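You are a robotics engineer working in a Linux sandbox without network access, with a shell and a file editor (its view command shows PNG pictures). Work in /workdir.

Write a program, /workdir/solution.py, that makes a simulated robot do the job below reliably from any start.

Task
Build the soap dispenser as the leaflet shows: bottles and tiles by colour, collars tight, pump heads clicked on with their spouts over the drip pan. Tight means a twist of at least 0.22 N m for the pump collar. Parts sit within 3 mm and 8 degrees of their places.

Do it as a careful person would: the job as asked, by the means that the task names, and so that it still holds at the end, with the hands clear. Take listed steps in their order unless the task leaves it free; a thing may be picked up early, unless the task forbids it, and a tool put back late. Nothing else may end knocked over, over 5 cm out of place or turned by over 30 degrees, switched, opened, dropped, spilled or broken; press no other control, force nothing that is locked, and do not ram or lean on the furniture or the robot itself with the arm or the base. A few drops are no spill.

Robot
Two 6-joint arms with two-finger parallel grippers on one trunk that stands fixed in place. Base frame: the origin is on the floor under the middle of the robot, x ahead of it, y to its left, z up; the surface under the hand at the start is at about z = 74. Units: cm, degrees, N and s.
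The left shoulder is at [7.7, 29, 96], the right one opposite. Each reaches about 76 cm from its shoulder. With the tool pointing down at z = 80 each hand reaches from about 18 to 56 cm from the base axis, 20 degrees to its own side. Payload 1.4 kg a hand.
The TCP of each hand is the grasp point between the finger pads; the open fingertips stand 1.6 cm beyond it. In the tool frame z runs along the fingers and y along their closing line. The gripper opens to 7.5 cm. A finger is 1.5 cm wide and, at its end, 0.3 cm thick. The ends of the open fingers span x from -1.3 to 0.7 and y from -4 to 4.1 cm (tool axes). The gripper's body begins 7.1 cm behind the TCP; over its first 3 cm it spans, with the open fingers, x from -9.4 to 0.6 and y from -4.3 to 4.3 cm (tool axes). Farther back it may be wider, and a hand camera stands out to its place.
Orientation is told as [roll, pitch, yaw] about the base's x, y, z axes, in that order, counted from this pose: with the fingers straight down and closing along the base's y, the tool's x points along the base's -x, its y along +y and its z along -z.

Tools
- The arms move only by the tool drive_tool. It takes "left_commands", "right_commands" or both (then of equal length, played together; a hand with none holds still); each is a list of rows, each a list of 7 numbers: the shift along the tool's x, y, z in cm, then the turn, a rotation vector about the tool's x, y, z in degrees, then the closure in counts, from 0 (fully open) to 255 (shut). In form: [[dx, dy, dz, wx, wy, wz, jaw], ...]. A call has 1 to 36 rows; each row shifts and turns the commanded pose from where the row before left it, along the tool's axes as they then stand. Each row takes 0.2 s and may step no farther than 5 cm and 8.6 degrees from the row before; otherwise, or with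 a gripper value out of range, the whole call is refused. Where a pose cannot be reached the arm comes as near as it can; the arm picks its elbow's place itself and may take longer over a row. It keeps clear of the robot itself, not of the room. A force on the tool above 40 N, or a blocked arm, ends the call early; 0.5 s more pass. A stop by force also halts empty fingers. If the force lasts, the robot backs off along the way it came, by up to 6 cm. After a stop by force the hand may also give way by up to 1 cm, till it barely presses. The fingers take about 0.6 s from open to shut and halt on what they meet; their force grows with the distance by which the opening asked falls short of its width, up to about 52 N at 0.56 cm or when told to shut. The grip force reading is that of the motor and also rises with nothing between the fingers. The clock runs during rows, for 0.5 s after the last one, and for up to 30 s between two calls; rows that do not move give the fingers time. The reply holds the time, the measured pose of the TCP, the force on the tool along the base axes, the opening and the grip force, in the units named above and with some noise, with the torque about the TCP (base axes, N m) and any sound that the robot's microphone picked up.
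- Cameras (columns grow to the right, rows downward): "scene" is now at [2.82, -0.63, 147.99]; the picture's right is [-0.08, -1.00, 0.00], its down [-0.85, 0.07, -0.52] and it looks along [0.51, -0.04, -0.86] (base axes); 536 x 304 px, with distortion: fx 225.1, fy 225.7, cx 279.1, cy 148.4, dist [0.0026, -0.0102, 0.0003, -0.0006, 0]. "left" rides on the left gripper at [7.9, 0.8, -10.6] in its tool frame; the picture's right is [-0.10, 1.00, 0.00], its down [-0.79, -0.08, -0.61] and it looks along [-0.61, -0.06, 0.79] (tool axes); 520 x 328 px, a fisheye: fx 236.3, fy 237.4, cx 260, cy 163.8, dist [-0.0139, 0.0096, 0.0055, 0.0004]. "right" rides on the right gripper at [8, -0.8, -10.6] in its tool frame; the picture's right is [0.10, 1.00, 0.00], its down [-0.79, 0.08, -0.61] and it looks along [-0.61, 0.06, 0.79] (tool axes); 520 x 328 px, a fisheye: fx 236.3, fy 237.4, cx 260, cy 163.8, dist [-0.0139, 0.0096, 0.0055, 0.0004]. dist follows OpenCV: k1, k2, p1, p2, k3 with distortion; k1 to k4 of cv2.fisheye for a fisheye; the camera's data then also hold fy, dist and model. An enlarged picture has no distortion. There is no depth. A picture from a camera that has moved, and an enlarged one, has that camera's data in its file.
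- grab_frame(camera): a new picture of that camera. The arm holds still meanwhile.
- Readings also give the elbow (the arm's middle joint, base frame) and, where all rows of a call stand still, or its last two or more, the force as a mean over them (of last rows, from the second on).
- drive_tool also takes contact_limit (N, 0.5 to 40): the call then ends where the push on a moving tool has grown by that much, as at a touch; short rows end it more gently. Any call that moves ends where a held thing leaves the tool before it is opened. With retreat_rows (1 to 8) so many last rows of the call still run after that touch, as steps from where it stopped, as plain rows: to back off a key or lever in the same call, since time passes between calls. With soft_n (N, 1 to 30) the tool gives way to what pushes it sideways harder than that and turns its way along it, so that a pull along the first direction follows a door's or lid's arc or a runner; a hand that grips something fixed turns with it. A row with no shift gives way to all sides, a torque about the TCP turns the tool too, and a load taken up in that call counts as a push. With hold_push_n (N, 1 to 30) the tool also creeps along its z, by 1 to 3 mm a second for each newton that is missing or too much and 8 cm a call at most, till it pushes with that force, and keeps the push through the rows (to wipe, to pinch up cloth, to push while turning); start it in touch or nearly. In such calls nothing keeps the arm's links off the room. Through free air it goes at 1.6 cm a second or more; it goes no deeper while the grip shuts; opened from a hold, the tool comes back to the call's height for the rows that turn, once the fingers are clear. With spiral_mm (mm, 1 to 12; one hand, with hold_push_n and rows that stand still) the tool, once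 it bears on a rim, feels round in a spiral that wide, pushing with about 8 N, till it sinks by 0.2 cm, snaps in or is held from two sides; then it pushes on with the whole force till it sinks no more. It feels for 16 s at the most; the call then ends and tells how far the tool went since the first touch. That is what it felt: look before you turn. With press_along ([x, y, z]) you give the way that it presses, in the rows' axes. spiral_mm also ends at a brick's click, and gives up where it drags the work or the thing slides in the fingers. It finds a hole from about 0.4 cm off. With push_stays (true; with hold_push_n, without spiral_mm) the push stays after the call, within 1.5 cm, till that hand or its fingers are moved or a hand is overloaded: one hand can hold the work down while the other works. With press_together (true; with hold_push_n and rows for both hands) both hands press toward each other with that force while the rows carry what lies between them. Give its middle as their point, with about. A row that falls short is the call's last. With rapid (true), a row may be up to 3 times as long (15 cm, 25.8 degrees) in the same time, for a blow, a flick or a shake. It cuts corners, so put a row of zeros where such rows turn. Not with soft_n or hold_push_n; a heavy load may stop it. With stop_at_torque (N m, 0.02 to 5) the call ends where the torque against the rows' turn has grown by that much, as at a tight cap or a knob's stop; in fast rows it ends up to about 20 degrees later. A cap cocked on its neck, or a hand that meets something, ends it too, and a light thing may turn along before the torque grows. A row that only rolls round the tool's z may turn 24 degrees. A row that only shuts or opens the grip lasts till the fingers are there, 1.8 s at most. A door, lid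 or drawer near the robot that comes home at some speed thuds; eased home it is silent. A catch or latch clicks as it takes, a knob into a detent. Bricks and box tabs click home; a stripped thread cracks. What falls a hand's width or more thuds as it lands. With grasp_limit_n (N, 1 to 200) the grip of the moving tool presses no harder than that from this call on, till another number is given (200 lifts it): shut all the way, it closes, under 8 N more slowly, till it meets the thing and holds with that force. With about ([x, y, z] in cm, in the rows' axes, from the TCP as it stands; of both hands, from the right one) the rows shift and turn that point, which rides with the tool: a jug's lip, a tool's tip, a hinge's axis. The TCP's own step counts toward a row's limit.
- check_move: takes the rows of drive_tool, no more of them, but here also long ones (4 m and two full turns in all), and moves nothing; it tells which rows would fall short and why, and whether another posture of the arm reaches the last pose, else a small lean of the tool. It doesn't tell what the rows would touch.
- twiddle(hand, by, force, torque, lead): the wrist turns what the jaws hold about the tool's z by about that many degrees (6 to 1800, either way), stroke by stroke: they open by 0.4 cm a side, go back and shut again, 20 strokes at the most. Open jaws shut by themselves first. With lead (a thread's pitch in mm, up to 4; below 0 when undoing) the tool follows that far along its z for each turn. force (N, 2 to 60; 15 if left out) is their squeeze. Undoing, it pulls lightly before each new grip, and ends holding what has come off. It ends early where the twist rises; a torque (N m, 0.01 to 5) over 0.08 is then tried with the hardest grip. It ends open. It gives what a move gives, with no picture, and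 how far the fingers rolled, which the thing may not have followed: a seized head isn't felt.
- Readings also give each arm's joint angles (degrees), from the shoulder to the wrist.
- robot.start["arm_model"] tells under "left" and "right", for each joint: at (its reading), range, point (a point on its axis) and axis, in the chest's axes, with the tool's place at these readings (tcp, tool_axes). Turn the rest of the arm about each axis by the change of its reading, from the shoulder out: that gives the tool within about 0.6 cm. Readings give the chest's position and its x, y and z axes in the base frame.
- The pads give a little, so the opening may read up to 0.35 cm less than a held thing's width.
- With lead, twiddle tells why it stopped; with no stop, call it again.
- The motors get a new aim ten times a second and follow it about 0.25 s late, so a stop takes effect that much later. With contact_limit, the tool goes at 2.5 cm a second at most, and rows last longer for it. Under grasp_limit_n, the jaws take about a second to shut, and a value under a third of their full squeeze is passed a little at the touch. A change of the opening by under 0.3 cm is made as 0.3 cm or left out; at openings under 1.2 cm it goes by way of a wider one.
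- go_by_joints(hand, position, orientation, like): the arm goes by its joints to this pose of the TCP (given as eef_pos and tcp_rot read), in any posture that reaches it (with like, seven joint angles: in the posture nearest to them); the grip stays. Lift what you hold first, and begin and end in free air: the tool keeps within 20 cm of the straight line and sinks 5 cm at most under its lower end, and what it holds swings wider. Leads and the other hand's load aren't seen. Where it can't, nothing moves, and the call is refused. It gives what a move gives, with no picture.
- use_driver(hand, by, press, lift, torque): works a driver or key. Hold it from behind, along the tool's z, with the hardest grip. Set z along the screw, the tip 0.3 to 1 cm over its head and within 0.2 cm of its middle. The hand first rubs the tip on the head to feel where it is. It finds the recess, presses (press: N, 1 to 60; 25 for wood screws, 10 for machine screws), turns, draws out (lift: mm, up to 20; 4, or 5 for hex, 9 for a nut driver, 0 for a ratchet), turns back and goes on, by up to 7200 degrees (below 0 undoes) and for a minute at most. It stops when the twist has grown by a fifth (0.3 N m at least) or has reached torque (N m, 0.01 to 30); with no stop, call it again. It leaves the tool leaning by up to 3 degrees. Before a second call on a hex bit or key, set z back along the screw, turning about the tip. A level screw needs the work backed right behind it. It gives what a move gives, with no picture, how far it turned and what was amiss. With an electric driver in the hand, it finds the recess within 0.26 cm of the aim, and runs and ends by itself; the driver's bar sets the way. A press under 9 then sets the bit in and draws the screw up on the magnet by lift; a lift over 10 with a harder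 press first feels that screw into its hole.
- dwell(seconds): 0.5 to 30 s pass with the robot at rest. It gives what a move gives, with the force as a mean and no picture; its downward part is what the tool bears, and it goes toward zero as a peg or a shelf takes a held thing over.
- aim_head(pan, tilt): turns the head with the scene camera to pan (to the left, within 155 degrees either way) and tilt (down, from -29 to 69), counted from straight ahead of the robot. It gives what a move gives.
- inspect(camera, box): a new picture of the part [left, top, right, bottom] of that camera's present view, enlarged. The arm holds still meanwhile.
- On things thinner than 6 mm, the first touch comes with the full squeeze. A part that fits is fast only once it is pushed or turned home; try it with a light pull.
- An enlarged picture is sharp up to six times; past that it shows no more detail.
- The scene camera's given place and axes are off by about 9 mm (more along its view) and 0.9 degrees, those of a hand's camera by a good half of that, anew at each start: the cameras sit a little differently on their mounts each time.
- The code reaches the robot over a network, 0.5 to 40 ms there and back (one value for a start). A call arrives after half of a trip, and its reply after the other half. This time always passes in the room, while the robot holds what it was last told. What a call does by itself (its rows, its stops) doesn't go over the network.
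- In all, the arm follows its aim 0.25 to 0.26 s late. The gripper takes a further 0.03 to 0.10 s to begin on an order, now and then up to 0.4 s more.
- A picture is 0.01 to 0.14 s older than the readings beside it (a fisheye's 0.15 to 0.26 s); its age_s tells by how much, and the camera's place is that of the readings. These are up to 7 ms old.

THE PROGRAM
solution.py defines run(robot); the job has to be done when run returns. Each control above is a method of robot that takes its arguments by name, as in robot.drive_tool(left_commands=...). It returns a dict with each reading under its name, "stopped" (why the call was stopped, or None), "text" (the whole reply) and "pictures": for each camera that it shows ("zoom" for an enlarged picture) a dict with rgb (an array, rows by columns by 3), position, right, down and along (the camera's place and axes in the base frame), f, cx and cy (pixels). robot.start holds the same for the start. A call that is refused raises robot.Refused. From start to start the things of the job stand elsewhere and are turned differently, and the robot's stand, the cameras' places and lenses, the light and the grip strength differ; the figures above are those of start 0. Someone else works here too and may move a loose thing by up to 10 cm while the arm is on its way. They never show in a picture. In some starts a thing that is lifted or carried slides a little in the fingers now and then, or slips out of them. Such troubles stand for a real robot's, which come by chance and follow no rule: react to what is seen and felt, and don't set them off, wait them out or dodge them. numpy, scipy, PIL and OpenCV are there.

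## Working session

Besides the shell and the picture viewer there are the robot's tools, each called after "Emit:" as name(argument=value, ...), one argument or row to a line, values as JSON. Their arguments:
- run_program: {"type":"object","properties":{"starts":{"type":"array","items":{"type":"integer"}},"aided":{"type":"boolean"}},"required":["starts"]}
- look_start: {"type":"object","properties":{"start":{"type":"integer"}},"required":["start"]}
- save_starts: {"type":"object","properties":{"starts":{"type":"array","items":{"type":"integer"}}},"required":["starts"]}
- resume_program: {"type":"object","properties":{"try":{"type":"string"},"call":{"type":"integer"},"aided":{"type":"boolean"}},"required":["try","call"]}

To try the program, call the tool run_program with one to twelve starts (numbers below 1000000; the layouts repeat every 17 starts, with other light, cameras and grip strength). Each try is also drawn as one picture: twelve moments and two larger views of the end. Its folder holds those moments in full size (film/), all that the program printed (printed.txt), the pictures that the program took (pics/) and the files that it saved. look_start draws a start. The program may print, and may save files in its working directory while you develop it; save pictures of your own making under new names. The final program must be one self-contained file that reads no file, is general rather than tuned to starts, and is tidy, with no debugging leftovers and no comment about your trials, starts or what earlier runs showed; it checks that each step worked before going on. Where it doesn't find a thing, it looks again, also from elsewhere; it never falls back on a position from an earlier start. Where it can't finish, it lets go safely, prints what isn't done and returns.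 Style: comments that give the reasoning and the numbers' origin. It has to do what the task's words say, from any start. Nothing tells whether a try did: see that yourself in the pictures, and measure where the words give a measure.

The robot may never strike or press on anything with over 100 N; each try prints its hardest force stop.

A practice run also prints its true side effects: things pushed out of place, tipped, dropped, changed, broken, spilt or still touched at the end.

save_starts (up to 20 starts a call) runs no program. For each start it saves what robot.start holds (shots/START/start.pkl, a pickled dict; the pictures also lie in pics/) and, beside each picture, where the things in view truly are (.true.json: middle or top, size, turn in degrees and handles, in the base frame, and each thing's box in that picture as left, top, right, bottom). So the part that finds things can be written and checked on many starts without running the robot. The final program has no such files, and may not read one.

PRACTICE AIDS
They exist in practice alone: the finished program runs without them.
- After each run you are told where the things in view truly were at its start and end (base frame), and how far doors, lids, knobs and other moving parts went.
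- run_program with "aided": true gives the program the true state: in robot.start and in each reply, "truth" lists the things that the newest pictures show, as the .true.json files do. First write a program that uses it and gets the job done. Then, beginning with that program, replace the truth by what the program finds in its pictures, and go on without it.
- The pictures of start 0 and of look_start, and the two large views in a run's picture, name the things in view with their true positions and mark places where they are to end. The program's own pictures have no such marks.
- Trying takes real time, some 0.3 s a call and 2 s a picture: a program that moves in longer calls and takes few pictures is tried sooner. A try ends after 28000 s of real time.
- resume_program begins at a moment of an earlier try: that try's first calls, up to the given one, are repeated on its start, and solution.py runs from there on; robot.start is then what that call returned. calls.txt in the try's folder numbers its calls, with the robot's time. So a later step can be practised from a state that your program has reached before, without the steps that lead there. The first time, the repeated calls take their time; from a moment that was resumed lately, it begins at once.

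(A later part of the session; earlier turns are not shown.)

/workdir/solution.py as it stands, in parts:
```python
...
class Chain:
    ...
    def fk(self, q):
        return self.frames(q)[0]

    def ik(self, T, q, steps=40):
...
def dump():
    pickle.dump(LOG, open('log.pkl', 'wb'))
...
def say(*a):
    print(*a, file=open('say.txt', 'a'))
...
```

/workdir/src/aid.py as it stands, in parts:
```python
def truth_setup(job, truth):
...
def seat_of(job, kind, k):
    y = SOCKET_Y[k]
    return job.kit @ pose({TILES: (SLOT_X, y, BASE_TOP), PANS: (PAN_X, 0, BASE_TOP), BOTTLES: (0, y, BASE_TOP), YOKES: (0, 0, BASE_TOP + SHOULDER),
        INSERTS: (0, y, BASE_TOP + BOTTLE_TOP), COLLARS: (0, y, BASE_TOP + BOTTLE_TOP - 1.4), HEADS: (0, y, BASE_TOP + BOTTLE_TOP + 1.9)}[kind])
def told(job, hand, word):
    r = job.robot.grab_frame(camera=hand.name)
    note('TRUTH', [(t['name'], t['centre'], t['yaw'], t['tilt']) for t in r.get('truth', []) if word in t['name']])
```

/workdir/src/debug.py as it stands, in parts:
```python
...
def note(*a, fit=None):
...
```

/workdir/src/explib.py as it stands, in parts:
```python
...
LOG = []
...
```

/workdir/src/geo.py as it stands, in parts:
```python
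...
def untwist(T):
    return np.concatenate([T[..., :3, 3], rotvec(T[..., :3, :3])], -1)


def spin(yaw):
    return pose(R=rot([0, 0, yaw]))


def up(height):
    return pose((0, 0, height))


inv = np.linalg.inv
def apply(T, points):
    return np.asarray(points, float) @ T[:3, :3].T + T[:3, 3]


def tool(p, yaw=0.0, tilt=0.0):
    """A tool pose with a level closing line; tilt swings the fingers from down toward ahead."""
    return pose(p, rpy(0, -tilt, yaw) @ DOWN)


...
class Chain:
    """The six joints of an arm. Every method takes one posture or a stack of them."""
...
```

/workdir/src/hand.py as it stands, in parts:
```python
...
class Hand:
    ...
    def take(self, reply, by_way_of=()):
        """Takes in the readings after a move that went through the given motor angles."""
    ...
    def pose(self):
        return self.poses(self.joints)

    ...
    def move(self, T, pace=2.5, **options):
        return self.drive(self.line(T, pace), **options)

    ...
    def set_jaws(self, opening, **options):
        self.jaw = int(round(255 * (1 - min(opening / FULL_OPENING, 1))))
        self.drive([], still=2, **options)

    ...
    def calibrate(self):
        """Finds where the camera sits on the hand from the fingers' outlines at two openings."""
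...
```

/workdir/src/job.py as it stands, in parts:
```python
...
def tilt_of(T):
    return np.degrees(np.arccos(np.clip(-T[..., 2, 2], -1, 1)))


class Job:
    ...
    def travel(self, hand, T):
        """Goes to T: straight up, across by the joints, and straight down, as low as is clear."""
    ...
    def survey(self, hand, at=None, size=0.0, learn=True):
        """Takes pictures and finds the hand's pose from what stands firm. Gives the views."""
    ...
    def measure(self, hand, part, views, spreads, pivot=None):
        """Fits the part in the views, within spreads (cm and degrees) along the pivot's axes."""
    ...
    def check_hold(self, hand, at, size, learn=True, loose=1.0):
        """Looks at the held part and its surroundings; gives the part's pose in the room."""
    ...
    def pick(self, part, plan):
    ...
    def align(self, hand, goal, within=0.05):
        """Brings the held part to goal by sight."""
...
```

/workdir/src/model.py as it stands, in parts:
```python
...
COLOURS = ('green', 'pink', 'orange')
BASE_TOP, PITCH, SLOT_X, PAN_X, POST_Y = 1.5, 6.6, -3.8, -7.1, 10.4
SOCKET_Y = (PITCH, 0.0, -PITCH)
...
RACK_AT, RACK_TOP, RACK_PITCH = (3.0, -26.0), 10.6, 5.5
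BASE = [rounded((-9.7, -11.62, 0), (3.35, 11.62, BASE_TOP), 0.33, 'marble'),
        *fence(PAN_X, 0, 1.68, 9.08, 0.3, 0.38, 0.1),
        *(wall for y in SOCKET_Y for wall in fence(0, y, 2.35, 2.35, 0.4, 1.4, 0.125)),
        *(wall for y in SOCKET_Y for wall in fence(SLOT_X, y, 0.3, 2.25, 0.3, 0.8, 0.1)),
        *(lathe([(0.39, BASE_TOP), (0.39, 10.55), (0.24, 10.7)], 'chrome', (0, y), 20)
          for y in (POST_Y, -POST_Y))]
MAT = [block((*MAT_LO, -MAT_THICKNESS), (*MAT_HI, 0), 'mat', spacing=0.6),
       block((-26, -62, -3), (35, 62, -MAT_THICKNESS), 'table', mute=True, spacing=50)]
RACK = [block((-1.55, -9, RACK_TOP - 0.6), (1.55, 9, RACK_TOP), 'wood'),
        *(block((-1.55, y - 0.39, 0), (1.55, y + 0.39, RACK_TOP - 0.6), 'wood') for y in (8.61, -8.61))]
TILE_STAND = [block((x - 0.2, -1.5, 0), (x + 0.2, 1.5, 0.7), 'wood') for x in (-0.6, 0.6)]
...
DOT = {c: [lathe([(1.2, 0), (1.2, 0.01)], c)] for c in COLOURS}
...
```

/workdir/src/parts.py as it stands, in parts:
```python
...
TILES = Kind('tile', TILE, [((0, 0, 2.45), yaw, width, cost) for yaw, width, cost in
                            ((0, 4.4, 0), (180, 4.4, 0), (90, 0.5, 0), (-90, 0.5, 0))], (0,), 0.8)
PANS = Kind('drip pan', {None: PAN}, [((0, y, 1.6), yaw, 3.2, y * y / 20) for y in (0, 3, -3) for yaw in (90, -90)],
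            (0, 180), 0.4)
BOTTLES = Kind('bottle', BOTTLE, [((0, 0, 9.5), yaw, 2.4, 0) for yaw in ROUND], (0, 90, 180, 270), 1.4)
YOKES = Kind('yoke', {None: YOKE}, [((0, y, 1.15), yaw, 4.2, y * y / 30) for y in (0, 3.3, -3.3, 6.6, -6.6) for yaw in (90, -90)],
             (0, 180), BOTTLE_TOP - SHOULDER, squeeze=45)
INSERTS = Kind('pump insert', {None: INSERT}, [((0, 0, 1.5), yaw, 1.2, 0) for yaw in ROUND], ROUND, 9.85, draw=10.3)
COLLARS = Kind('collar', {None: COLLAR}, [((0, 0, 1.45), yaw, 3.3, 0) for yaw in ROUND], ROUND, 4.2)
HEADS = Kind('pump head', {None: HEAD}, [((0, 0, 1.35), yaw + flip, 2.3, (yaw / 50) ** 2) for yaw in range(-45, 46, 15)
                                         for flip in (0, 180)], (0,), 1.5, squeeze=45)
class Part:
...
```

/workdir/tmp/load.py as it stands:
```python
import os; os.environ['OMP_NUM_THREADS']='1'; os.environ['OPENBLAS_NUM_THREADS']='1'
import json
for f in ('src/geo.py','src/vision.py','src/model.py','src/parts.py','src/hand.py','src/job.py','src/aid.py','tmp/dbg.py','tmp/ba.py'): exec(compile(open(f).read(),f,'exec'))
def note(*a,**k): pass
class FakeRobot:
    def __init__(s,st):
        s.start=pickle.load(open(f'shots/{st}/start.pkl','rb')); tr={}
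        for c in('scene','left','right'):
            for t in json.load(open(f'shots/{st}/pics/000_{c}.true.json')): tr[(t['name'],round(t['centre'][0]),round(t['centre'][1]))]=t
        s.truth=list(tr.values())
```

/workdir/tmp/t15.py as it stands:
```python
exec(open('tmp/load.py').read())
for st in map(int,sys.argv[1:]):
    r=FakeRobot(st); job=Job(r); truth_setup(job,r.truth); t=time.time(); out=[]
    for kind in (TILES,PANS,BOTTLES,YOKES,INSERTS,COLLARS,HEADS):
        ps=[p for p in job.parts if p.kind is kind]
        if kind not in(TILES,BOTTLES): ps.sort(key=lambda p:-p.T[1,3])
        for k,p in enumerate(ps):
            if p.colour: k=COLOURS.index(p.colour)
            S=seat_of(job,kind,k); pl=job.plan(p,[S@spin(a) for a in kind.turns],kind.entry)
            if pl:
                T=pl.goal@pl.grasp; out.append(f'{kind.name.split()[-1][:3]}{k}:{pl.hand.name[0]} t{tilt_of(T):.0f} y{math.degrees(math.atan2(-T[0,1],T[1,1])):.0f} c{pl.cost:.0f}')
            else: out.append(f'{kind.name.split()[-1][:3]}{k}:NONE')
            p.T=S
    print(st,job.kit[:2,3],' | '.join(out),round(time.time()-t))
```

```bash
cd /workdir && head -c 500 shots/2/pics/000_scene.true.json; sed -i "s/for t in json.load(open(f'shots\/{st}\/pics\/000_{c}.true.json')):/for t in json.load(open(f'shots\/{st}\/pics\/000_{c}.true.json'))['things']:/" tmp/load.py; python3 tmp/t15.py 2 6 10 16 7 8
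```

```text
{"time_s": 0.0, "things": [{"name": "green refill bottle", "centre": [52.0, 28.8, 80.2], "size": [4.6, 4.6, 10.6], "yaw": -80.0, "tilt": 0, "foot_top_z": [74.9, 85.5]}, {"name": "green name tile", "centre": [37.5, 17.4, 76.4], "size": [4.4, 0.5, 3.0], "yaw": -90.0, "tilt": 0, "foot_top_z": [74.9, 77.9], "box": [222, 148, 236, 154]}, {"name": "pump insert", "centre": [50.5, -20.5, 82.1], "size": [2.4, 2.4, 12.9], "yaw": -90.0, "tilt": 0, "foot_top_z": [75.7, 88.6], "box": [340, 97, 351, 122]}, {"2 [47.5  0. ] til0:l t0 y-90 c3 | til1:l t0 y-0 c2 | til2:l t20 y-0 c3 | pan0:l t0 y-90 c2 | bot0:l t0 y75 c1 | bot1:l t15 y-150 c2 | bot2:l t28 y-0 c2 | yok0:l t20 y-90 c1 | ins0:r t35 y30 c5 | ins1:r t28 y45 c4 | ins2:r t20 y30 c4 | col0:r t35 y75 c4 | col1:r t20 y45 c2 | col2:r t20 y45 c2 | hea0:l t10 y-45 c4 | hea1:l t35 y-30 c4 9
6 [52.5  0. ] til0:l t28 y-0 c2 | til1:l t20 y-0 c2 | til2:l t28 y-0 c2 | pan0:l t0 y-90 c2 | bot0:l t20 y15 c2 | bot1:l t48 y-45 c5 | bot2:l t35 y-15 c3 | yok0:l t35 y-90 c2 | ins0:r t42 y45 c6 | ins1:r t35 y30 c5 | ins2:r t28 y30 c4 | col0:r t35 y45 c4 | col1:r t28 y45 c3 | col2:r t20 y15 c2 | hea0:l t28 y-30 c4 | hea1:NONE 8
10 [ 42.5 -10. ] til0:r t20 y-0 c3 | til1:l t10 y-0 c3 | til2:r t20 y90 c3 | pan0:NONE | bot0:l t10 y-45 c1 | bot1:r t20 y-0 c1 | bot2:l t35 y-75 c3 | yok0:r t10 y90 c1 | ins0:r t28 y-0 c4 | ins1:r t20 y15 c3 | ins2:r t20 y-0 c3 | col0:r t10 y15 c1 | col1:r t0 y-75 c1 | col2:r t0 y-60 c1 | hea0:r t10 y-0 c3 | hea1:NONE 11
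16 [57.5  5. ] til0:l t28 y-0 c2 | til1:l t20 y-0 c2 | til2:l t28 y-0 c2 | pan0:l t0 y-90 c2 | bot0:l t42 y-0 c4 | bot1:l t28 y-15 c2 | bot2:l t35 y-15 c3 | yok0:l t54 y-90 c5 | ins0:NONE | ins1:r t48 y30 c7 | ins2:r t42 y15 c6 | col0:l t28 y-45 c3 | col1:r t42 y30 c4 | col2:r t35 y15 c4 | hea0:NONE | hea1:l t42 y-30 c5 5
7 [57.5 -5. ] til0:l t28 y-0 c2 | til1:l t35 y-0 c3 | til2:l t48 y-0 c5 | pan0:l t35 y-90 c6 | bot0:l t35 y-0 c3 | bot1:l t42 y-15 c4 | bot2:l t48 y-45 c5 | yok0:r t54 y90 c6 | ins0:r t48 y15 c7 | ins1:r t42 y15 c6 | ins2:r t35 y-0 c5 | col0:r t42 y15 c4 | col1:r t35 y15 c4 | col2:r t28 y45 c3 | hea0:l t42 y-45 c6 | hea1:r t35 y30 c4 6
8 [ 52.5 -10. ] til0:l t28 y-0 c2 | til1:l t35 y-0 c4 | til2:r t35 y-0 c3 | pan0:l t20 y-90 c4 | bot0:l t28 y-15 c2 | bot1:r t35 y-0 c3 | bot2:l t48 y-30 c5 | yok0:r t20 y90 c1 | ins0:r t35 y-0 c5 | ins1:r t28 y-0 c4 | ins2:r t28 y-0 c4 | col0:r t28 y45 c3 | col1:r t20 y45 c2 | col2:r t20 y45 c2 | hea0:r t28 y-0 c7 | hea1:r t20 y-0 c3 10
```

```bash
cd /workdir && cat >> src/debug.py <<'EOF'
class Counted:
    def __init__(s, robot): s._r = robot; s.start = robot.start; s.Refused = robot.Refused
    def __getattr__(s, k):
        f = getattr(s._r, k)
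        def g(**kw):
            _CALLS[0] += 1
            return f(**kw)
        return g
def checkpoint(job, tag):
    st = dict(kit=job.kit, parts=[{k: (v.name if k == 'kind' else v) for k, v in p.__dict__.items() if k != 'solids' and not isinstance(v, Part)} for p in job.parts], calls=_CALLS[0],
              hands=[{k: (job.parts.index(v) if k == 'held' and v else v.__dict__ if k == 'chain' else {a: b for a, b in v.items() if a != 'pictures'} if k == 'reply' else v) for k, v in h.__dict__.items() if k not in ('robot', 'sight')} for h in job.hands])
    pickle.dump(st, open(f'ck{_CALLS[0]}.pkl', 'wb')); note('CHECKPOINT', _CALLS[0], tag)
def restore(robot, st):
    job = Job.__new__(Job); job.robot = robot; job.kit = st['kit']; _CALLS[0] = st['calls']
    kinds = {k.name: k for k in (TILES, PANS, BOTTLES, YOKES, INSERTS, COLLARS, HEADS)}
    job.parts = []
    for d in st['parts']:
        p = Part(kinds[d['kind']], d['colour'], d['T']); p.__dict__.update({k: v for k, v in d.items() if k != 'kind'}); job.parts.append(p)
    job.hands = []
    for d in st['hands']:
        h = Hand.__new__(Hand); h.__dict__.update(d); h.robot = robot; c = Chain.__new__(Chain); c.__dict__.update(d['chain']); h.chain = c
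        if d['held'] is not None: h.held = job.parts[d['held']]
        job.hands.append(h)
    K = job.kit
    job.scenery = [(BASE, K), (MAT, K), (RACK, K @ pose((*RACK_AT, 0)))] + [(DOT[c], K @ pose((0, y, BASE_TOP))) for c, y in zip(COLOURS, SOCKET_Y)]
    job.scenery += [(TILE_STAND, K @ pose((-10, y, 0))) for y in (17.4, 25.2, 33)]
    return job
EOF
cat > tmp/e6.py <<'EOF'
def park(job, hand):
    job.travel(hand, tool((27, hand.side * 47, 101), 0, 5))
def simple(job, p, S):
    kind = p.kind
    checkpoint(job, p.name)
    plan = job.plan(p, [S @ spin(a) for a in kind.turns], kind.entry, hands=[job.hands[kind in (INSERTS, COLLARS, HEADS)]])
    hand = plan.hand
    note('=====', p.name, hand.name, tilt_of(plan.goal @ plan.grasp), plan.cost)
    job.pick(p, plan)
    job.travel(hand, up(kind.entry + 1.5) @ plan.goal @ inv(hand.hold))
    job.check_hold(hand, apply(hand.pose @ hand.hold, p.solids[0].middle), 5)
    job.align(hand, up(kind.entry + 0.35) @ plan.goal)
    told(job, hand, kind.name.split()[-1])
    checkpoint(job, 'aligned')
    n = max(2, int(kind.entry / 1.5))
    for d in [*np.linspace(kind.entry, 0.1, n + 1)[1:], -0.15]:
        hand.move(up(d) @ plan.goal @ inv(hand.hold), 0.4, still=3)
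    T = job.check_hold(hand, plan.goal[:3, 3], 5, learn=False)
    note('seated', untwist(inv(plan.goal) @ T))
    hand.set_jaws(plan.width + 0.7); hand.held = None
    hand.move(up(4) @ hand.pose, 1, still=2)
    views = job.survey(hand, plan.goal[:3, 3], 5); p.T = plan.goal
    job.measure(hand, p, views, [0.2, 0.2, 0.3, 2, 2, 2]); note('RESULT', p.name, untwist(inv(plan.goal) @ p.T))
    told(job, hand, kind.name.split()[-1])
    p.built = True
def run(robot):
    robot = Counted(robot); job = Job(robot); truth_setup(job, robot.start['truth'])
    for h in job.hands: park(job, h)
    for h in job.hands:
        h.calibrate()
        for yaw, y, t in ((-20, 14, 25), (-60, 6, 10), (10, 8, 35)):
            job.travel(h, tool(apply(job.kit, (-8, h.side * y, 19)), yaw * h.side, t)); job.survey(h)
        park(job, h)
    for kind in (TILES, PANS, BOTTLES, YOKES, INSERTS):
        ps = [p for p in job.parts if p.kind is kind]
        if kind is INSERTS: park(job, job.hands[0])
        for k, p in enumerate(ps):
            simple(job, p, seat_of(job, kind, COLOURS.index(p.colour) if p.colour else k))
    checkpoint(job, 'end')
EOF
cat > mk.sh <<'EOF'
#!/bin/sh
cd /workdir; cat src/geo.py src/vision.py src/model.py src/parts.py src/hand.py src/job.py src/debug.py src/aid.py "$@" > solution.py
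EOF
./mk.sh tmp/e6.py
```

```text
(no output)
```

Emit:
run_program(
  starts=[2,6],
  aided=true,
)

```text
start 2: the program crashed; ended at 136 s after 140 calls; force stops 0; side effects: sd tile2 is still touched; picture: runs/008_start2/film.png
truly, at the start (base frame, cm): green refill bottle middle [52.0, 28.8, 80.2], turned -80.0 degrees; green name tile middle [37.5, 17.4, 76.4], turned -90.0 degrees; pump insert middle [50.5, -20.5, 82.1], turned -90.0 degrees; pink refill bottle middle [50.1, 16.1, 80.2], turned -141.0 degrees; pink name tile middle [37.5, 33.0, 76.4], turned -90.0 degrees; pump insert middle [50.5, -26.0, 82.1], turned -90.0 degrees; orange refill bottle middle [51.5, 36.3, 80.2], turned 43.0 degrees; orange name tile middle [37.5, 25.2, 76.4], turned -90.0 degrees; pump insert middle [50.5, -31.5, 82.1], turned -90.0 degrees; black yoke middle [33.0, 0.0, 76.2], turned -90.0 degrees; steel drip pan middle [26.6, 19.3, 75.6], turned 98.0 degrees; pump collar middle [45.3, -20.3, 75.9], turned -92.0 degrees; pump head middle [25.8, -12.3, 75.8], turned -84.0 degrees; pump collar middle [38.8, -29.0, 75.9], turned -101.0 degrees; pump head middle [31.5, -24.2, 75.8], turned -105.0 degrees; pump collar middle [37.4, -36.9, 75.9], turned 75.0 degrees
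truly, at the end (base frame, cm): green refill bottle middle [52.0, 28.8, 80.2], turned -80.0 degrees; green name tile middle [43.7, 6.6, 78.0], turned -90.0 degrees; pump insert middle [50.5, -20.5, 82.1], turned -90.0 degrees; pink refill bottle middle [50.1, 16.1, 80.2], turned -141.0 degrees; pink name tile middle [43.7, -0.1, 78.0], turned -89.0 degrees; pump insert middle [50.5, -26.0, 82.1], turned -90.0 degrees; orange refill bottle middle [51.5, 36.3, 80.2], turned 43.0 degrees; orange name tile middle [42.7, -5.8, 80.5], turned -88.0 degrees; pump insert middle [50.5, -31.5, 82.1], turned -90.0 degrees; black yoke middle [33.0, 0.0, 76.2], turned -90.0 degrees; steel drip pan middle [26.6, 19.3, 75.6], turned 98.0 degrees; pump collar middle [45.3, -20.3, 75.9], turned -92.0 degrees; pump head middle [25.8, -12.3, 75.8], turned -84.0 degrees; pump collar middle [38.8, -29.0, 75.9], turned -101.0 degrees; pump head middle [31.5, -24.2, 75.8], turned -105.0 degrees; pump collar middle [37.4, -36.9, 75.9], turned 75.0 degrees
Traceback (most recent call last):
  File "solution.py", line 1088, in run
    simple(job, p, seat_of(job, kind, COLOURS.index(p.colour) if p.colour else k))
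    ~~~~~~^^^^^^^^^^^^^^^^^^^^^^^^^^^^^^^^^^^^^^^^^^^^^^^^^^^^^^^^^^^^^^^^^^^^^^^^
  File "solution.py", line 1062, in simple
    job.align(hand, up(kind.entry + 0.35) @ plan.goal)
    ~~~~~~~~~^^^^^^^^^^^^^^^^^^^^^^^^^^^^^^^^^^^^^^^^^
  File "solution.py", line 979, in align
    hand.settle(goal @ inv(hand.hold), 0.04, 1.0)
    ~~~~~~~~~~~^^^^^^^^^^^^^^^^^^^^^^^^^^^^^^^^^^
  File "solution.py", line 750, in settle
    if not self.move(T, pace):
           ~~~~~~~~~^^^^^^^^^
  File "solution.py", line 745, in move
    return self.drive(self.line(T, pace), **options)
                      ~~~~~~~~~^^^^^^^^^
  File "solution.py", line 741, in line
    raise Trouble('a pose is out of reach')
<run_path>.Trouble: a pose is out of reach

start 6: the program crashed; ended at 165 s after 170 calls; force stops 0; side effects: sd tile2 is still touched; picture: runs/008_start6/film.png
truly, at the start (base frame, cm): green refill bottle middle [59.6, 25.9, 80.2], turned -124.0 degrees; green name tile middle [42.5, 17.4, 76.4], turned -90.0 degrees; pump insert middle [55.5, -20.5, 82.1], turned -90.0 degrees; pink refill bottle middle [59.5, 16.2, 80.2], turned 23.0 degrees; pink name tile middle [42.5, 33.0, 76.4], turned -90.0 degrees; pump insert middle [55.5, -26.0, 82.1], turned -90.0 degrees; orange refill bottle middle [48.8, 32.0, 80.2], turned -35.0 degrees; orange name tile middle [42.5, 25.2, 76.4], turned -90.0 degrees; pump insert middle [55.5, -31.5, 82.1], turned -90.0 degrees; black yoke middle [38.0, 0.0, 76.2], turned -90.0 degrees; steel drip pan middle [34.0, 25.0, 75.6], turned -90.0 degrees; pump collar middle [43.8, -21.7, 75.9], turned 101.0 degrees; pump head middle [34.0, -20.8, 75.8], turned -99.0 degrees; pump collar middle [46.6, -27.4, 75.9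], turned -100.0 degrees; pump head middle [28.3, -26.9, 75.8], turned -70.0 degrees; pump collar middle [41.1, -33.5, 75.9], turned -42.0 degrees
truly, at the end (base frame, cm): green refill bottle middle [59.6, 25.9, 80.2], turned -124.0 degrees; green name tile middle [49.2, 7.6, 78.1], turned -82.0 degrees; pump insert middle [55.5, -20.5, 82.1], turned -90.0 degrees; pink refill bottle middle [59.5, 16.2, 80.2], turned 23.0 degrees; pink name tile middle [48.5, 1.7, 78.0], turned -81.0 degrees; pump insert middle [55.5, -26.0, 82.1], turned -90.0 degrees; orange refill bottle middle [48.8, 32.0, 80.2], turned -35.0 degrees; orange name tile middle [48.2, -4.5, 80.1], turned -88.0 degrees; pump insert middle [55.5, -31.5, 82.1], turned -90.0 degrees; black yoke middle [38.0, 0.0, 76.2], turned -90.0 degrees; steel drip pan middle [34.0, 25.0, 75.6], turned -90.0 degrees; pump collar middle [43.8, -21.7, 75.9], turned 101.0 degrees; pump head middle [34.0, -20.8, 75.8], turned -99.0 degrees; pump collar middle [46.6, -27.4, 75.9], turned -100.0 degrees; pump head middle [28.3, -26.9, 75.8], turned -70.0 degrees; pump collar middle [41.1, -33.5, 75.9], turned -42.0 degrees
Traceback (most recent call last):
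  File "solution.py", line 1088, in run
    simple(job, p, seat_of(job, kind, COLOURS.index(p.colour) if p.colour else k))
    ~~~~~~^^^^^^^^^^^^^^^^^^^^^^^^^^^^^^^^^^^^^^^^^^^^^^^^^^^^^^^^^^^^^^^^^^^^^^^^
  File "solution.py", line 1062, in simple
    job.align(hand, up(kind.entry + 0.35) @ plan.goal)
    ~~~~~~~~~^^^^^^^^^^^^^^^^^^^^^^^^^^^^^^^^^^^^^^^^^
  File "solution.py", line 979, in align
    hand.settle(goal @ inv(hand.hold), 0.04, 1.0)
    ~~~~~~~~~~~^^^^^^^^^^^^^^^^^^^^^^^^^^^^^^^^^^
  File "solution.py", line 750, in settle
    if not self.move(T, pace):
           ~~~~~~~~~^^^^^^^^^
  File "solution.py", line 745, in move
    return self.drive(self.line(T, pace), **options)
                      ~~~~~~~~~^^^^^^^^^
  File "solution.py", line 741, in line
    raise Trouble('a pose is out of reach')
<run_path>.Trouble: a pose is out of reach
```

```bash
cd /workdir && cut -c1-190 runs/008_start2/say.txt | sed -n 1,85p
```

```text
0 travel left [ 27.  47. 101.] rise 0 lack 0.1 
3    > l 14 [ 26.92  47.04 100.9 ] lag [-0.09  0.07 -0.1 ] [0.03 0.31 0.33] F [2.14 1.26 1.05] M [0.03 0.03 0.01] w 7.49 0.1   
3 travel right [ 27. -47. 101.] rise 0 lack 0.1 
5    > r 6 [ 26.95 -47.03 100.96] lag [-0.04 -0.04 -0.04] [-0.23  0.21 -0.25] F [-0.8   1.47 -2.39] M [-0.05  0.02  0.  ] w 7.49 0.0   
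6    > l 2 [ 26.89  47.02 100.94] lag [ 0.01 -0.07  0.04] [ 0.2  -0.3  -0.18] F [1.78 1.39 0.64] M [ 0.02  0.02 -0.02] w 2.03 0.1   
7    > l 2 [ 26.89  47.02 100.94] lag [-0. -0. -0.] [ 0. -0. -0.] F [1.96 1.27 1.27] M [-0.03  0.03  0.02] w 2.03 0.0   
9    > l 2 [ 26.89  47.02 100.94] lag [ 0.05 -0.   -0.  ] [ 0.   0.1 -0. ] F [-0.17  0.27  0.13] M [ 0.02 -0.05  0.01] w 6.03 0.1   
10    > l 2 [ 26.89  47.02 100.94] lag [-0. -0. -0.] [0. 0. 0.] F [0.33 0.45 0.72] M [0.01 0.02 0.01] w 6.03 0.0   
10 calibrate left [ 0.08  0.37  0.87  0.26 -0.07  0.18] 0.96 [f001]
10 calibrate left [-0.01 -0.02  0.09 -0.01  0.02  0.01] 0.99 [f002]
10 travel left [39.5 14.  93.9] rise 0 lack 0.1 
13    > l 15 [39.35 14.02 93.95] lag [-0.15 -0.04  0.2 ] [-0.25 -0.02 -0.39] F [ 2.61 -1.26  1.29] M [ 0.01  0.04 -0.04] w 6.03 0.1   
13 locate left [-0.04 -0.19  0.54 -2.81 -0.11  2.84] sd [1.53 1.49 1.3 ] [0.05 0.04 0.09] 0.82 379 [f003]
13 travel left [39.5  6.  93.9] rise 0 lack 0.1 
16    > l 11 [39.7   6.05 93.98] lag [0.2  0.05 0.09] [-0.08 -0.23  0.67] F [-3.93  3.35 -1.7 ] M [ 0.01 -0.02  0.  ] w 6.03 0.1   
16 locate left [-0.06  0.05 -0.23  0.49  0.29 -0.34] sd [0.31 0.25 0.43] [0.05 0.04 0.04] 0.89 508 [f004]
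16 travel left [39.5  8.  93.9] rise 0 lack 0.1 
20    > l 15 [39.48  7.94 93.87] lag [-0.04 -0.03 -0.07] [ 0.29  0.35 -0.48] F [ 1.83 -1.28  0.57] M [-0.02  0.08 -0.03] w 6.03 0.0   
20 locate left [ 0.2   0.16 -0.19 -0.17 -0.59  0.24] sd [0.21 0.24 0.23] [0.04 0.04 0.03] 0.92 469 [f005]
20 travel left [ 27.  47. 101.] rise 0 lack 0.1 
24    > l 17 [ 27.    46.9  101.06] lag [-0.05 -0.03 -0.12] [ 0.25 -0.12  0.41] F [ 1.62  1.6  -0.07] M [ 0.03 -0.02  0.01] w 6.03 0.0   
25    > r 2 [ 26.96 -47.   101.03] lag [0.   0.04 0.02] [ 0.3  -0.4   0.13] F [-0.68  1.13 -1.5 ] M [-0.05  0.   -0.04] w 1.98 0.0   
26    > r 2 [ 26.96 -47.   101.03] lag [ 0. -0.  0.] [ 0.  0. -0.] F [-1.2   1.53 -1.57] M [-0.03  0.02 -0.04] w 1.98 0.1   
28    > r 2 [ 26.96 -47.   101.03] lag [ 0. -0.  0.] [ 0.  0. -0.] F [-0.36  0.65 -0.21] M [ 0.03 -0.02 -0.02] w 5.98 0.0   
29    > r 2 [ 26.96 -47.   101.03] lag [ 0. -0.  0.] [ 0.  0. -0.] F [-0.34  0.5  -0.13] M [ 0.01  0.   -0.06] w 5.98 0.0   
29 calibrate right [ 0.3  -0.03  0.87  0.63  0.22  0.33] 0.97 [f006]
29 calibrate right [ 0.   -0.03  0.01 -0.09 -0.01  0.  ] 1.0 [f007]
29 travel right [ 39.5 -14.   93.9] rise 0 lack 0.1 
32    > r 15 [ 39.39 -14.05  93.92] lag [-0.12 -0.01  0.02] [-0.02  0.21  0.5 ] F [1.57 0.81 1.08] M [-0.01  0.02  0.01] w 5.98 0.0   
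32 locate right [-0.02  0.65  0.47  2.98 -1.39  1.01] sd [1.53 1.49 1.3 ] [0.04 0.04 0.03] 0.87 469 [f008]
32 travel right [39.5 -6.  93.9] rise 0 lack 0.1 
35    > r 11 [39.62 -6.02 93.89] lag [ 0.13  0.01 -0.01] [-0.05 -0.11 -0.46] F [-4.41 -3.57 -1.75] M [ 0.02 -0.03 -0.02] w 5.98 0.1   
35 locate right [-0.1  -0.02 -0.11 -0.03  0.35  0.54] sd [0.31 0.25 0.41] [0.04 0.03 0.03] 0.91 525 [f009]
35 travel right [39.5 -8.  93.9] rise 0 lack 0.1 
39    > r 15 [39.47 -8.   93.81] lag [-0.07 -0.   -0.12] [-0.22  0.19  0.32] F [2.61 1.8  1.16] M [0.02 0.06 0.01] w 5.98 0.0   
39 locate right [ 0.21 -0.2   0.04 -0.02 -0.44 -0.58] sd [0.21 0.24 0.25] [0.04 0.04 0.03] 0.94 492 [f010]
39 travel right [ 27. -47. 101.] rise 0 lack 0.1 
43    > r 17 [ 26.92 -47.01 101.07] lag [-0.19 -0.06 -0.04] [-0.06 -0.16 -0.47] F [-2.38  1.48 -2.14] M [-0.04  0.01 -0.02] w 5.98 0.2   
43 CHECKPOINT 32 green tile 
43 ===== green tile left 0.0 2.59 
43 travel left [37.5  17.4  83.05] rise 0 lack 0.1 
47    > l 17 [37.35 17.38 83.24] lag [-0.16 -0.15  0.27] [-0.71 -0.16 -0.14] F [-1.29  0.07  1.45] M [0.02 0.05 0.02] w 2.13 0.0   
47 locate left [ 0.01 -0.22 -0.07 -0.15  0.34 -0.32] sd [0.28 0.22 0.18] [0.01 0.02 0.02] 0.87 284 [f011]
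47 measure green tile [-0.09  0.04 -0.05 -0.08  1.72 -0.  ] [0.   0.06 0.08 0.48 0.08 0.06] 0.73 88 [f012]
49    > l 5 [37.45 17.42 79.76] lag [-0.06 -0.06 -0.03] [ 0.38 -0.03 -0.33] F [ 3.2 -1.7 -1.5] M [ 0.    0.07 -0.08] w 2.13 0.0   
49 locate left [ 0.06  0.22 -0.2   0.39  0.18  0.35] sd [0.15 0.15 0.12] [0.01 0.02 0.01] 0.81 220 [f013]
49 measure green tile [ 0.02 -0.07 -0.06  0.16 -0.32 -0.02] [0.02 0.06 0.06 0.37 0.29 0.08] 0.57 64 [f014]
50    > l 3 [37.58 17.42 78.02] lag [0.08 0.06 0.07] [-0.06 -0.09 -0.07] F [0.3 0.2 1.4] M [ 0.02  0.   -0.03] w 2.13 0.0   
51    > l 2 [37.49 17.35 77.91] lag [-0.   -0.01 -0.03] [-0.07 -0.11 -0.18] F [ 0.2 -0.2  1.5] M [ 0.04  0.05 -0.01] w 2.13 0.0   
53    > l 2 [37.57 17.3  77.8 ] lag [ 0.14 -0.   -0.03] [0.31 0.08 0.2 ] F [-1.77  1.26  0.65] M [-0.01 -0.04 -0.03] w 0.44 30.4 {'grasp_limit_n': 30}  
55    > l 5 [37.45 17.37 80.66] lag [-0.12  0.07 -0.15] [0.14 0.33 0.02] F [ 0.68  0.17 -2.38] M [ 0.   -0.03  0.01] w 0.44 30.1   
55 locate left [-0.    0.04  0.09  0.    0.01  0.38] sd [0.2  0.15 0.13] [0.01 0.02 0.02] 0.86 305 [f015]
55 measure green tile [-0.12 -0.04  0.09  0.9  -0.15  0.45] [0.03 0.01 0.05 0.16 0.89 0.27] 0.66 43 [f016]
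55 travel left [43.72  6.66 81.81] rise 2 lack 0.1 
58    > l 10 [43.7   6.49 82.23] lag [-0.03 -0.14  0.41] [-0.77  0.07 -0.12] F [-0.37  0.45  1.51] M [-0.02  0.03 -0.01] w 0.44 29.7   
58 locate left [-0.03  0.03 -0.29  0.08  0.07  0.06] sd [0.23 0.21 0.24] [0.01 0.01 0.01] 0.8 869 [f017]
58 measure green tile [ 0.03  0.01 -0.01 -0.7  -0.28 -0.36] [0.04 0.01 0.05 0.21 1.19 0.26] 0.33 21 [f018]
59    > l 3 [43.76  6.64 80.61] lag [ 0.01 -0.07 -0.05] [ 0.14 -0.19  0.11] F [0.4 0.3 1. ] M [-0.01  0.06 -0.01] w 0.44 30.4   
60    > l 2 [43.7   6.71 80.51] lag [-0.    0.08 -0.17] [ 0.38 -0.06  0.2 ] F [ 0.8 -0.9  0.3] M [-0.01 -0.02  0.03] w 0.44 30.2   
61    > l 2 [43.65  6.75 80.6 ] lag [-0.01  0.04 -0.06] [-0.03 -0.15  0.29] F [ 5.  -2.9 -1. ] M [ 0.   -0.02 -0.01] w 0.44 30.2   
62    > l 2 [43.8   6.64 80.73] lag [ 0.05 -0.08  0.07] [ 0.03 -0.15 -0.13] F [-4.5  2.7 -0.3] M [-0.03 -0.07  0.04] w 0.44 30.5   
62 locate left [ 0.04  0.02  0.08  0.06 -0.03 -0.25] sd [0.14 0.13 0.11] [0.   0.   0.01] 0.8 700 [f019]
62 measure green tile [ 0.02  0.   -0.01  0.06 -0.21 -0.22] [0.04 0.01 0.05 0.38 1.14 0.26] 0.29 19 [f020]
62 align [ 0.13  0.01  0.15  0.07 -0.13 -0.27] 
63    > l 2 [43.73  6.66 80.64] lag [0.04 0.02 0.05] [ 0.13  0.33 -0.18] F [-2.5  3.  -0.6] M [ 0.02 -0.05 -0.01] w 0.44 30.1   
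64    > l 2 [43.66  6.71 80.5 ] lag [-0.07  0.02 -0.16] [-0.05  0.24 -0.25] F [-4.7  2.5 -0.2] M [-0.02 -0.03  0.02] w 0.44 29.8   
65    > l 2 [43.81  6.68 80.73] lag [ 0.07 -0.02  0.07] [-0.18  0.03  0.03] F [ 1.9 -1.9 -0.7] M [0.03 0.02 0.04] w 0.44 29.8   
66    > l 2 [43.64  6.8  80.54] lag [-0.08  0.13 -0.13] [-0.17  0.05  0.06] F [-4.   2.4 -2. ] M [-0.04 -0.08  0.04] w 0.44 30.1   
66 locate left [ 0.05  0.04 -0.06  0.11 -0.08  0.38] sd [0.13 0.13 0.13] [0.   0.   0.01] 0.83 740 [f021]
66 measure green tile [ 0.01  0.01 -0.01 -0.55 -0.14 -0.39] [0.07 0.01 0.09 0.31 1.18 0.27] 0.28 17 [f022]
66 align [-0.03  0.19 -0.18 -0.   -0.05  0.46] 
67    > l 2 [43.83  6.64 80.81] lag [ 0.13 -0.02  0.18] [-0.19 -0.37  0.41] F [-3.9  1.9  0.5] M [-0.03 -0.04  0.  ] w 0.44 30.2   
68    > l 2 [43.61  6.62 80.68] lag [-0.07 -0.    0.04] [ 0.22 -0.1   0.  ] F [0.7 0.7 0.4] M [ 0.01 -0.01 -0.03] w 0.44 30.3   
69    > l 2 [43.68  6.65 80.59] lag [-0.02 -0.02 -0.07] [ 0.28  0.27 -0.01] F [-7.2  4.7  0.8] M [ 0.01 -0.1   0.07] w 0.44 30.3   
70    > l 2 [43.63  6.67 80.56] lag [-0.07  0.02 -0.09] [-0.01 -0.14 -0.03] F [ 3.3 -2.7 -0.2] M [ 0.03 -0.02 -0.01] w 0.44 29.5   
70 locate left [-0.    0.   -0.04 -0.02  0.17 -0.25] sd [0.13 0.14 0.1 ] [0.   0.   0.01] 0.81 751 [f023]
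70 measure green tile [ 0.03  0.01 -0.03 -0.74  0.01 -0.21] [0.04 0.01 0.05 0.2  1.1  0.25] 0.3 20 [f024]
70 align [-0.1   0.02 -0.13 -0.06  0.08 -0.28] 
71    > l 2 [43.82  6.63 80.73] lag [ 0.12 -0.04  0.07] [-0.22 -0.07 -0.38] F [-6.8  4.7  0.4] M [-0.04 -0.01  0.03] w 0.44 30.5   
72    > l 2 [43.65  6.71 80.72] lag [-0.02 -0.02  0.1 ] [-0.08  0.21  0.13] F [-2.9  2.8  0.2] M [-0.02  0.01  0.  ] w 0.44 30.4   
73    > l 2 [43.59  6.69 80.44] lag [-0.12  0.02 -0.16] [-0.05  0.08  0.21] F [-4.5  3.1 -0.7] M [-0.03 -0.05  0.  ] w 0.44 30.8   
74    > l 2 [43.82  6.56 80.84] lag [ 0.13 -0.06  0.15] [-0.01 -0.05 -0.16] F [-7.   5.8  0.1] M [-0.09 -0.03 -0.01] w 0.44 30.0   
74 locate left [ 0.07  0.04  0.08 -0.07 -0.1   0.02] sd [0.13 0.13 0.11] [0.   0.01 0.01] 0.8 713 [f025]
74 measure green tile [ 0.02  0.   -0.02  0.17 -0.12 -0.24] [0.05 0.01 0.05 0.4  1.52 0.29] 0.29 19 [f026]
74 align [ 0.17 -0.06  0.26 -0.09 -0.16 -0.19] 
```

```bash
cd /workdir && cat > tmp/e7.py <<'EOF'
def run(robot):
    robot = Counted(robot); job = Job(robot); truth_setup(job, robot.start['truth'])
    h = job.hands[0]; ch = h.chain
    cmd = h.reading.copy(); qc = h.motors.copy(); LOG = []
    def go(qs, still, tag):
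        nonlocal cmd, qc
        S = ch.fk(np.array([qc, *qs])); steps = [*untwist(inv(S[:-1]) @ S[1:])] + [np.zeros(6)] * still
        r = robot.drive_tool(left_commands=[[*map(float, s), 0] for s in steps]); h.take(r)
        if len(qs): qc = qs[-1]
        note(tag, len(qs), still, 'e', h.motors - qc, 'p', h.reading[:3, 3] - ch.fk(qc)[:3, 3], 'F', h.force)
    q0 = ch.ik(tool((46, 8, 90), -20, 25))[0]
    go(np.linspace(qc, q0, 25)[1:], 1, 'far')
    for k in range(4): go([], 1, 'still')
    for k in range(2): go([], 10, 'still')
    h.take(robot.dwell(seconds=5)); note('dwell', h.motors - qc)
    T0 = ch.fk(q0)
    for d in ((0.1, 0, 0), (0.2, 0, 0), (0.1, 0, 0), (0.1, 0.1, 0), (0.1, 0.2, 0), (0.1, 0, 0), (0.1, 0, -0.2), (0.1, 0, 0)):
        go([ch.ik(pose(d) @ T0, qc)[0]], 1, str(d)); go([], 3, 'still')
    for rep in range(2):
      for pace in (1.0, 0.25, 0.08):
        go([ch.ik(up(z) @ T0, qc)[0] for z in (1, 2)], 1, 'up')
        go([ch.ik(up(z) @ T0, qc)[0] for z in np.arange(2 - pace, -1e-6, -pace)], 1, f'down{pace}'); go([], 5, 'still')
EOF
./mk.sh tmp/e7.py
```

```text
(no output)
```

Emit:
run_program(
  starts=[2],
  aided=true,
)

```text
start 2: the program ran to its end; ended at 70 s after 42 calls; force stops 0; side effects: none; picture: runs/009_start2/film.png
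truly, at the start (base frame, cm): green refill bottle middle [52.0, 28.8, 80.2], turned -80.0 degrees; green name tile middle [37.5, 17.4, 76.4], turned -90.0 degrees; pump insert middle [50.5, -20.5, 82.1], turned -90.0 degrees; pink refill bottle middle [50.1, 16.1, 80.2], turned -141.0 degrees; pink name tile middle [37.5, 33.0, 76.4], turned -90.0 degrees; pump insert middle [50.5, -26.0, 82.1], turned -90.0 degrees; orange refill bottle middle [51.5, 36.3, 80.2], turned 43.0 degrees; orange name tile middle [37.5, 25.2, 76.4], turned -90.0 degrees; pump insert middle [50.5, -31.5, 82.1], turned -90.0 degrees; black yoke middle [33.0, 0.0, 76.2], turned -90.0 degrees; steel drip pan middle [26.6, 19.3, 75.6], turned 98.0 degrees; pump collar middle [45.3, -20.3, 75.9], turned -92.0 degrees; pump head middle [25.8, -12.3, 75.8], turned -84.0 degrees; pump collar middle [38.8, -29.0, 75.9], turned -101.0 degrees; pump head middle [31.5, -24.2, 75.8], turned -105.0 degrees; pump collar middle [37.4, -36.9, 75.9], turned 75.0 degrees
truly, at the end (base frame, cm): green refill bottle middle [52.0, 28.8, 80.2], turned -80.0 degrees; green name tile middle [37.5, 17.4, 76.4], turned -90.0 degrees; pump insert middle [50.5, -20.5, 82.1], turned -90.0 degrees; pink refill bottle middle [50.1, 16.1, 80.2], turned -141.0 degrees; pink name tile middle [37.5, 33.0, 76.4], turned -90.0 degrees; pump insert middle [50.5, -26.0, 82.1], turned -90.0 degrees; orange refill bottle middle [51.5, 36.3, 80.2], turned 43.0 degrees; orange name tile middle [37.5, 25.2, 76.4], turned -90.0 degrees; pump insert middle [50.5, -31.5, 82.1], turned -90.0 degrees; black yoke middle [33.0, 0.0, 76.2], turned -90.0 degrees; steel drip pan middle [26.6, 19.3, 75.6], turned 98.0 degrees; pump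 collar middle [45.3, -20.3, 75.9], turned -92.0 degrees; pump head middle [25.8, -12.3, 75.8], turned -84.0 degrees; pump collar middle [38.8, -29.0, 75.9], turned -101.0 degrees; pump head middle [31.5, -24.2, 75.8], turned -105.0 degrees; pump collar middle [37.4, -36.9, 75.9], turned 75.0 degrees
```

```bash
cd /workdir && cut -c3-190 runs/009_start2/say.txt
```

```text
far 24 1 e [-0.02 -0.04 -0.13  0.45 -0.13  0.27] p [-0.12  0.02  0.05] F [-3.2  1.9 -0.4] 
still 0 1 e [-0.01 -0.06 -0.1   0.44 -0.12  0.28] p [-0.13  0.02  0.05] F [-2.84  2.19  0.17] 
still 0 1 e [-0.01 -0.06 -0.1   0.44 -0.12  0.28] p [-0.13  0.02  0.05] F [-2.97  2.15 -0.01] 
still 0 1 e [-0.01 -0.06 -0.1   0.44 -0.12  0.28] p [-0.13  0.02  0.05] F [-3.15  2.15 -0.09] 
still 0 1 e [-0.01 -0.06 -0.1   0.44 -0.12  0.28] p [-0.13  0.02  0.05] F [-2.87  2.07  0.17] 
still 0 10 e [-0.01 -0.06 -0.1   0.44 -0.12  0.28] p [-0.13  0.02  0.05] F [-2.87  2.12 -0.34] 
still 0 10 e [-0.01 -0.06 -0.1   0.44 -0.12  0.28] p [-0.13  0.02  0.05] F [-2.85  2.13 -0.26] 
dwell [-0.01 -0.06 -0.1   0.44 -0.12  0.28] 
(0.1, 0, 0) 1 1 e [-0.02  0.01 -0.27  0.45 -0.11  0.27] p [-0.06 -0.01  0.09] F [-2.9  1.6 -0.8] 
still 0 3 e [-0.02  0.01 -0.27  0.45 -0.11  0.27] p [-0.06 -0.01  0.09] F [-3.17  1.91 -0.36] 
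(0.2, 0, 0) 1 1 e [-0.01 -0.05 -0.12  0.26 -0.05  0.36] p [-0.05 -0.01  0.07] F [-3.   2.1  0. ] 
still 0 3 e [-0.01 -0.05 -0.12  0.26 -0.05  0.36] p [-0.05 -0.01  0.07] F [-3.47  1.93 -0.54] 
(0.1, 0, 0) 1 1 e [ 0.01  0.1  -0.2   0.29 -0.1   0.3 ] p [-0.05 -0.04  0.  ] F [ 1.3 -1.   1.2] 
still 0 3 e [ 0.01  0.1  -0.2   0.29 -0.1   0.3 ] p [-0.05 -0.04  0.  ] F [ 1.36 -0.56  0.97] 
(0.1, 0.1, 0) 1 1 e [ 0.07  0.3  -0.4   0.5  -0.    0.37] p [-0.07 -0.06 -0.07] F [ 2.9 -1.2  0.5] 
still 0 3 e [ 0.07  0.3  -0.4   0.5  -0.    0.37] p [-0.07 -0.06 -0.07] F [ 2.55 -1.5   0.2 ] 
(0.1, 0.2, 0) 1 1 e [ 0.07  0.35 -0.47  0.52 -0.    0.36] p [-0.05 -0.07 -0.07] F [ 0.9 -0.3 -1.1] 
still 0 3 e [ 0.07  0.35 -0.47  0.52 -0.    0.36] p [-0.05 -0.07 -0.07] F [ 0.94 -0.76 -0.63] 
(0.1, 0, 0) 1 1 e [ 0.04  0.15 -0.35  0.29 -0.06  0.13] p [ 0.01 -0.07  0.04] F [-3.   1.3  0.1] 
still 0 3 e [ 0.04  0.15 -0.35  0.29 -0.06  0.13] p [ 0.01 -0.07  0.04] F [-2.72  1.5  -0.39] 
(0.1, 0, -0.2) 1 1 e [ 0.07  0.17 -0.65  0.68 -0.06  0.17] p [-0.01 -0.09  0.15] F [0.2 0.5 1.9] 
still 0 3 e [ 0.07  0.17 -0.65  0.68 -0.06  0.17] p [-0.01 -0.09  0.15] F [-0.2   0.55  1.23] 
(0.1, 0, 0) 1 1 e [ 0.09  0.25 -0.36  0.3  -0.05  0.18] p [-0.02 -0.1  -0.03] F [-1.4  1.4 -0.2] 
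still 0 3 e [ 0.08  0.27 -0.38  0.31 -0.05  0.18] p [-0.01 -0.1  -0.03] F [-1.94  1.58 -0.38] 
up 2 1 e [-0.03  0.3  -0.18  0.17 -0.12  0.08] p [-0.01 -0.01 -0.15] F [-0.6  0.9 -3.9] 
down1.0 2 1 e [ 0.08 -0.01 -0.43  0.63 -0.05  0.18] p [-0.08 -0.06  0.17] F [-0.8  0.2  1.4] 
still 0 5 e [ 0.08 -0.01 -0.43  0.63 -0.05  0.18] p [-0.08 -0.06  0.17] F [0.13 0.18 1.26] 
up 2 1 e [-0.01  0.31 -0.27  0.25 -0.11  0.1 ] p [-0.01 -0.03 -0.12] F [ 1.4 -1.4 -1.7] 
down0.25 8 1 e [ 0.05  0.11 -0.36  0.54 -0.08  0.15] p [-0.08 -0.04  0.05] F [ 1.3 -0.9  1.2] 
still 0 5 e [ 0.05  0.12 -0.35  0.52 -0.08  0.15] p [-0.08 -0.04  0.04] F [ 0.96 -0.02  1.02] 
up 2 1 e [ 0.05  0.29 -0.26  0.26 -0.12  0.07] p [-0.04 -0.07 -0.11] F [ 0.6  0.  -1.2] 
down0.08 25 1 e [ 0.02  0.09 -0.56  0.66 -0.08  0.12] p [-0.02 -0.04  0.16] F [0.7 0.5 0.8] 
still 0 5 e [ 0.02  0.09 -0.56  0.66 -0.08  0.12] p [-0.02 -0.04  0.16] F [0.43 0.04 1.08] 
up 2 1 e [-0.06  0.35 -0.27  0.21 -0.13  0.05] p [ 0.02 -0.   -0.14] F [ 0.2 -0.1 -2.3] 
down1.0 2 1 e [-0.01  0.07 -0.62  0.74 -0.09  0.09] p [-0.01 -0.02  0.2 ] F [0.2 0.2 1.6] 
still 0 5 e [-0.01  0.07 -0.62  0.74 -0.09  0.09] p [-0.01 -0.02  0.2 ] F [-0.2  -0.05  1.46] 
up 2 1 e [-0.03  0.23 -0.19  0.25 -0.12  0.08] p [-0.03 -0.   -0.1 ] F [-0.4  0.3 -2.7] 
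down0.25 8 1 e [ 0.02  0.1  -0.45  0.55 -0.08  0.12] p [-0.03 -0.04  0.11] F [0.1 0.5 1.4] 
still 0 5 e [ 0.02  0.1  -0.45  0.55 -0.08  0.12] p [-0.03 -0.04  0.11] F [-0.07  0.09  1.12] 
up 2 1 e [ 0.08  0.33 -0.31  0.17 -0.1   0.08] p [ 0.   -0.11 -0.1 ] F [ 1.3  0.  -0.4] 
down0.08 25 1 e [ 0.03  0.13 -0.72  0.78 -0.08  0.13] p [ 0.   -0.06  0.2 ] F [-1.4  0.7  2. ] 
still 0 5 e [ 0.03  0.13 -0.72  0.78 -0.08  0.13] p [ 0.   -0.06  0.2 ] F [-0.14 -0.05  1.28] 
```

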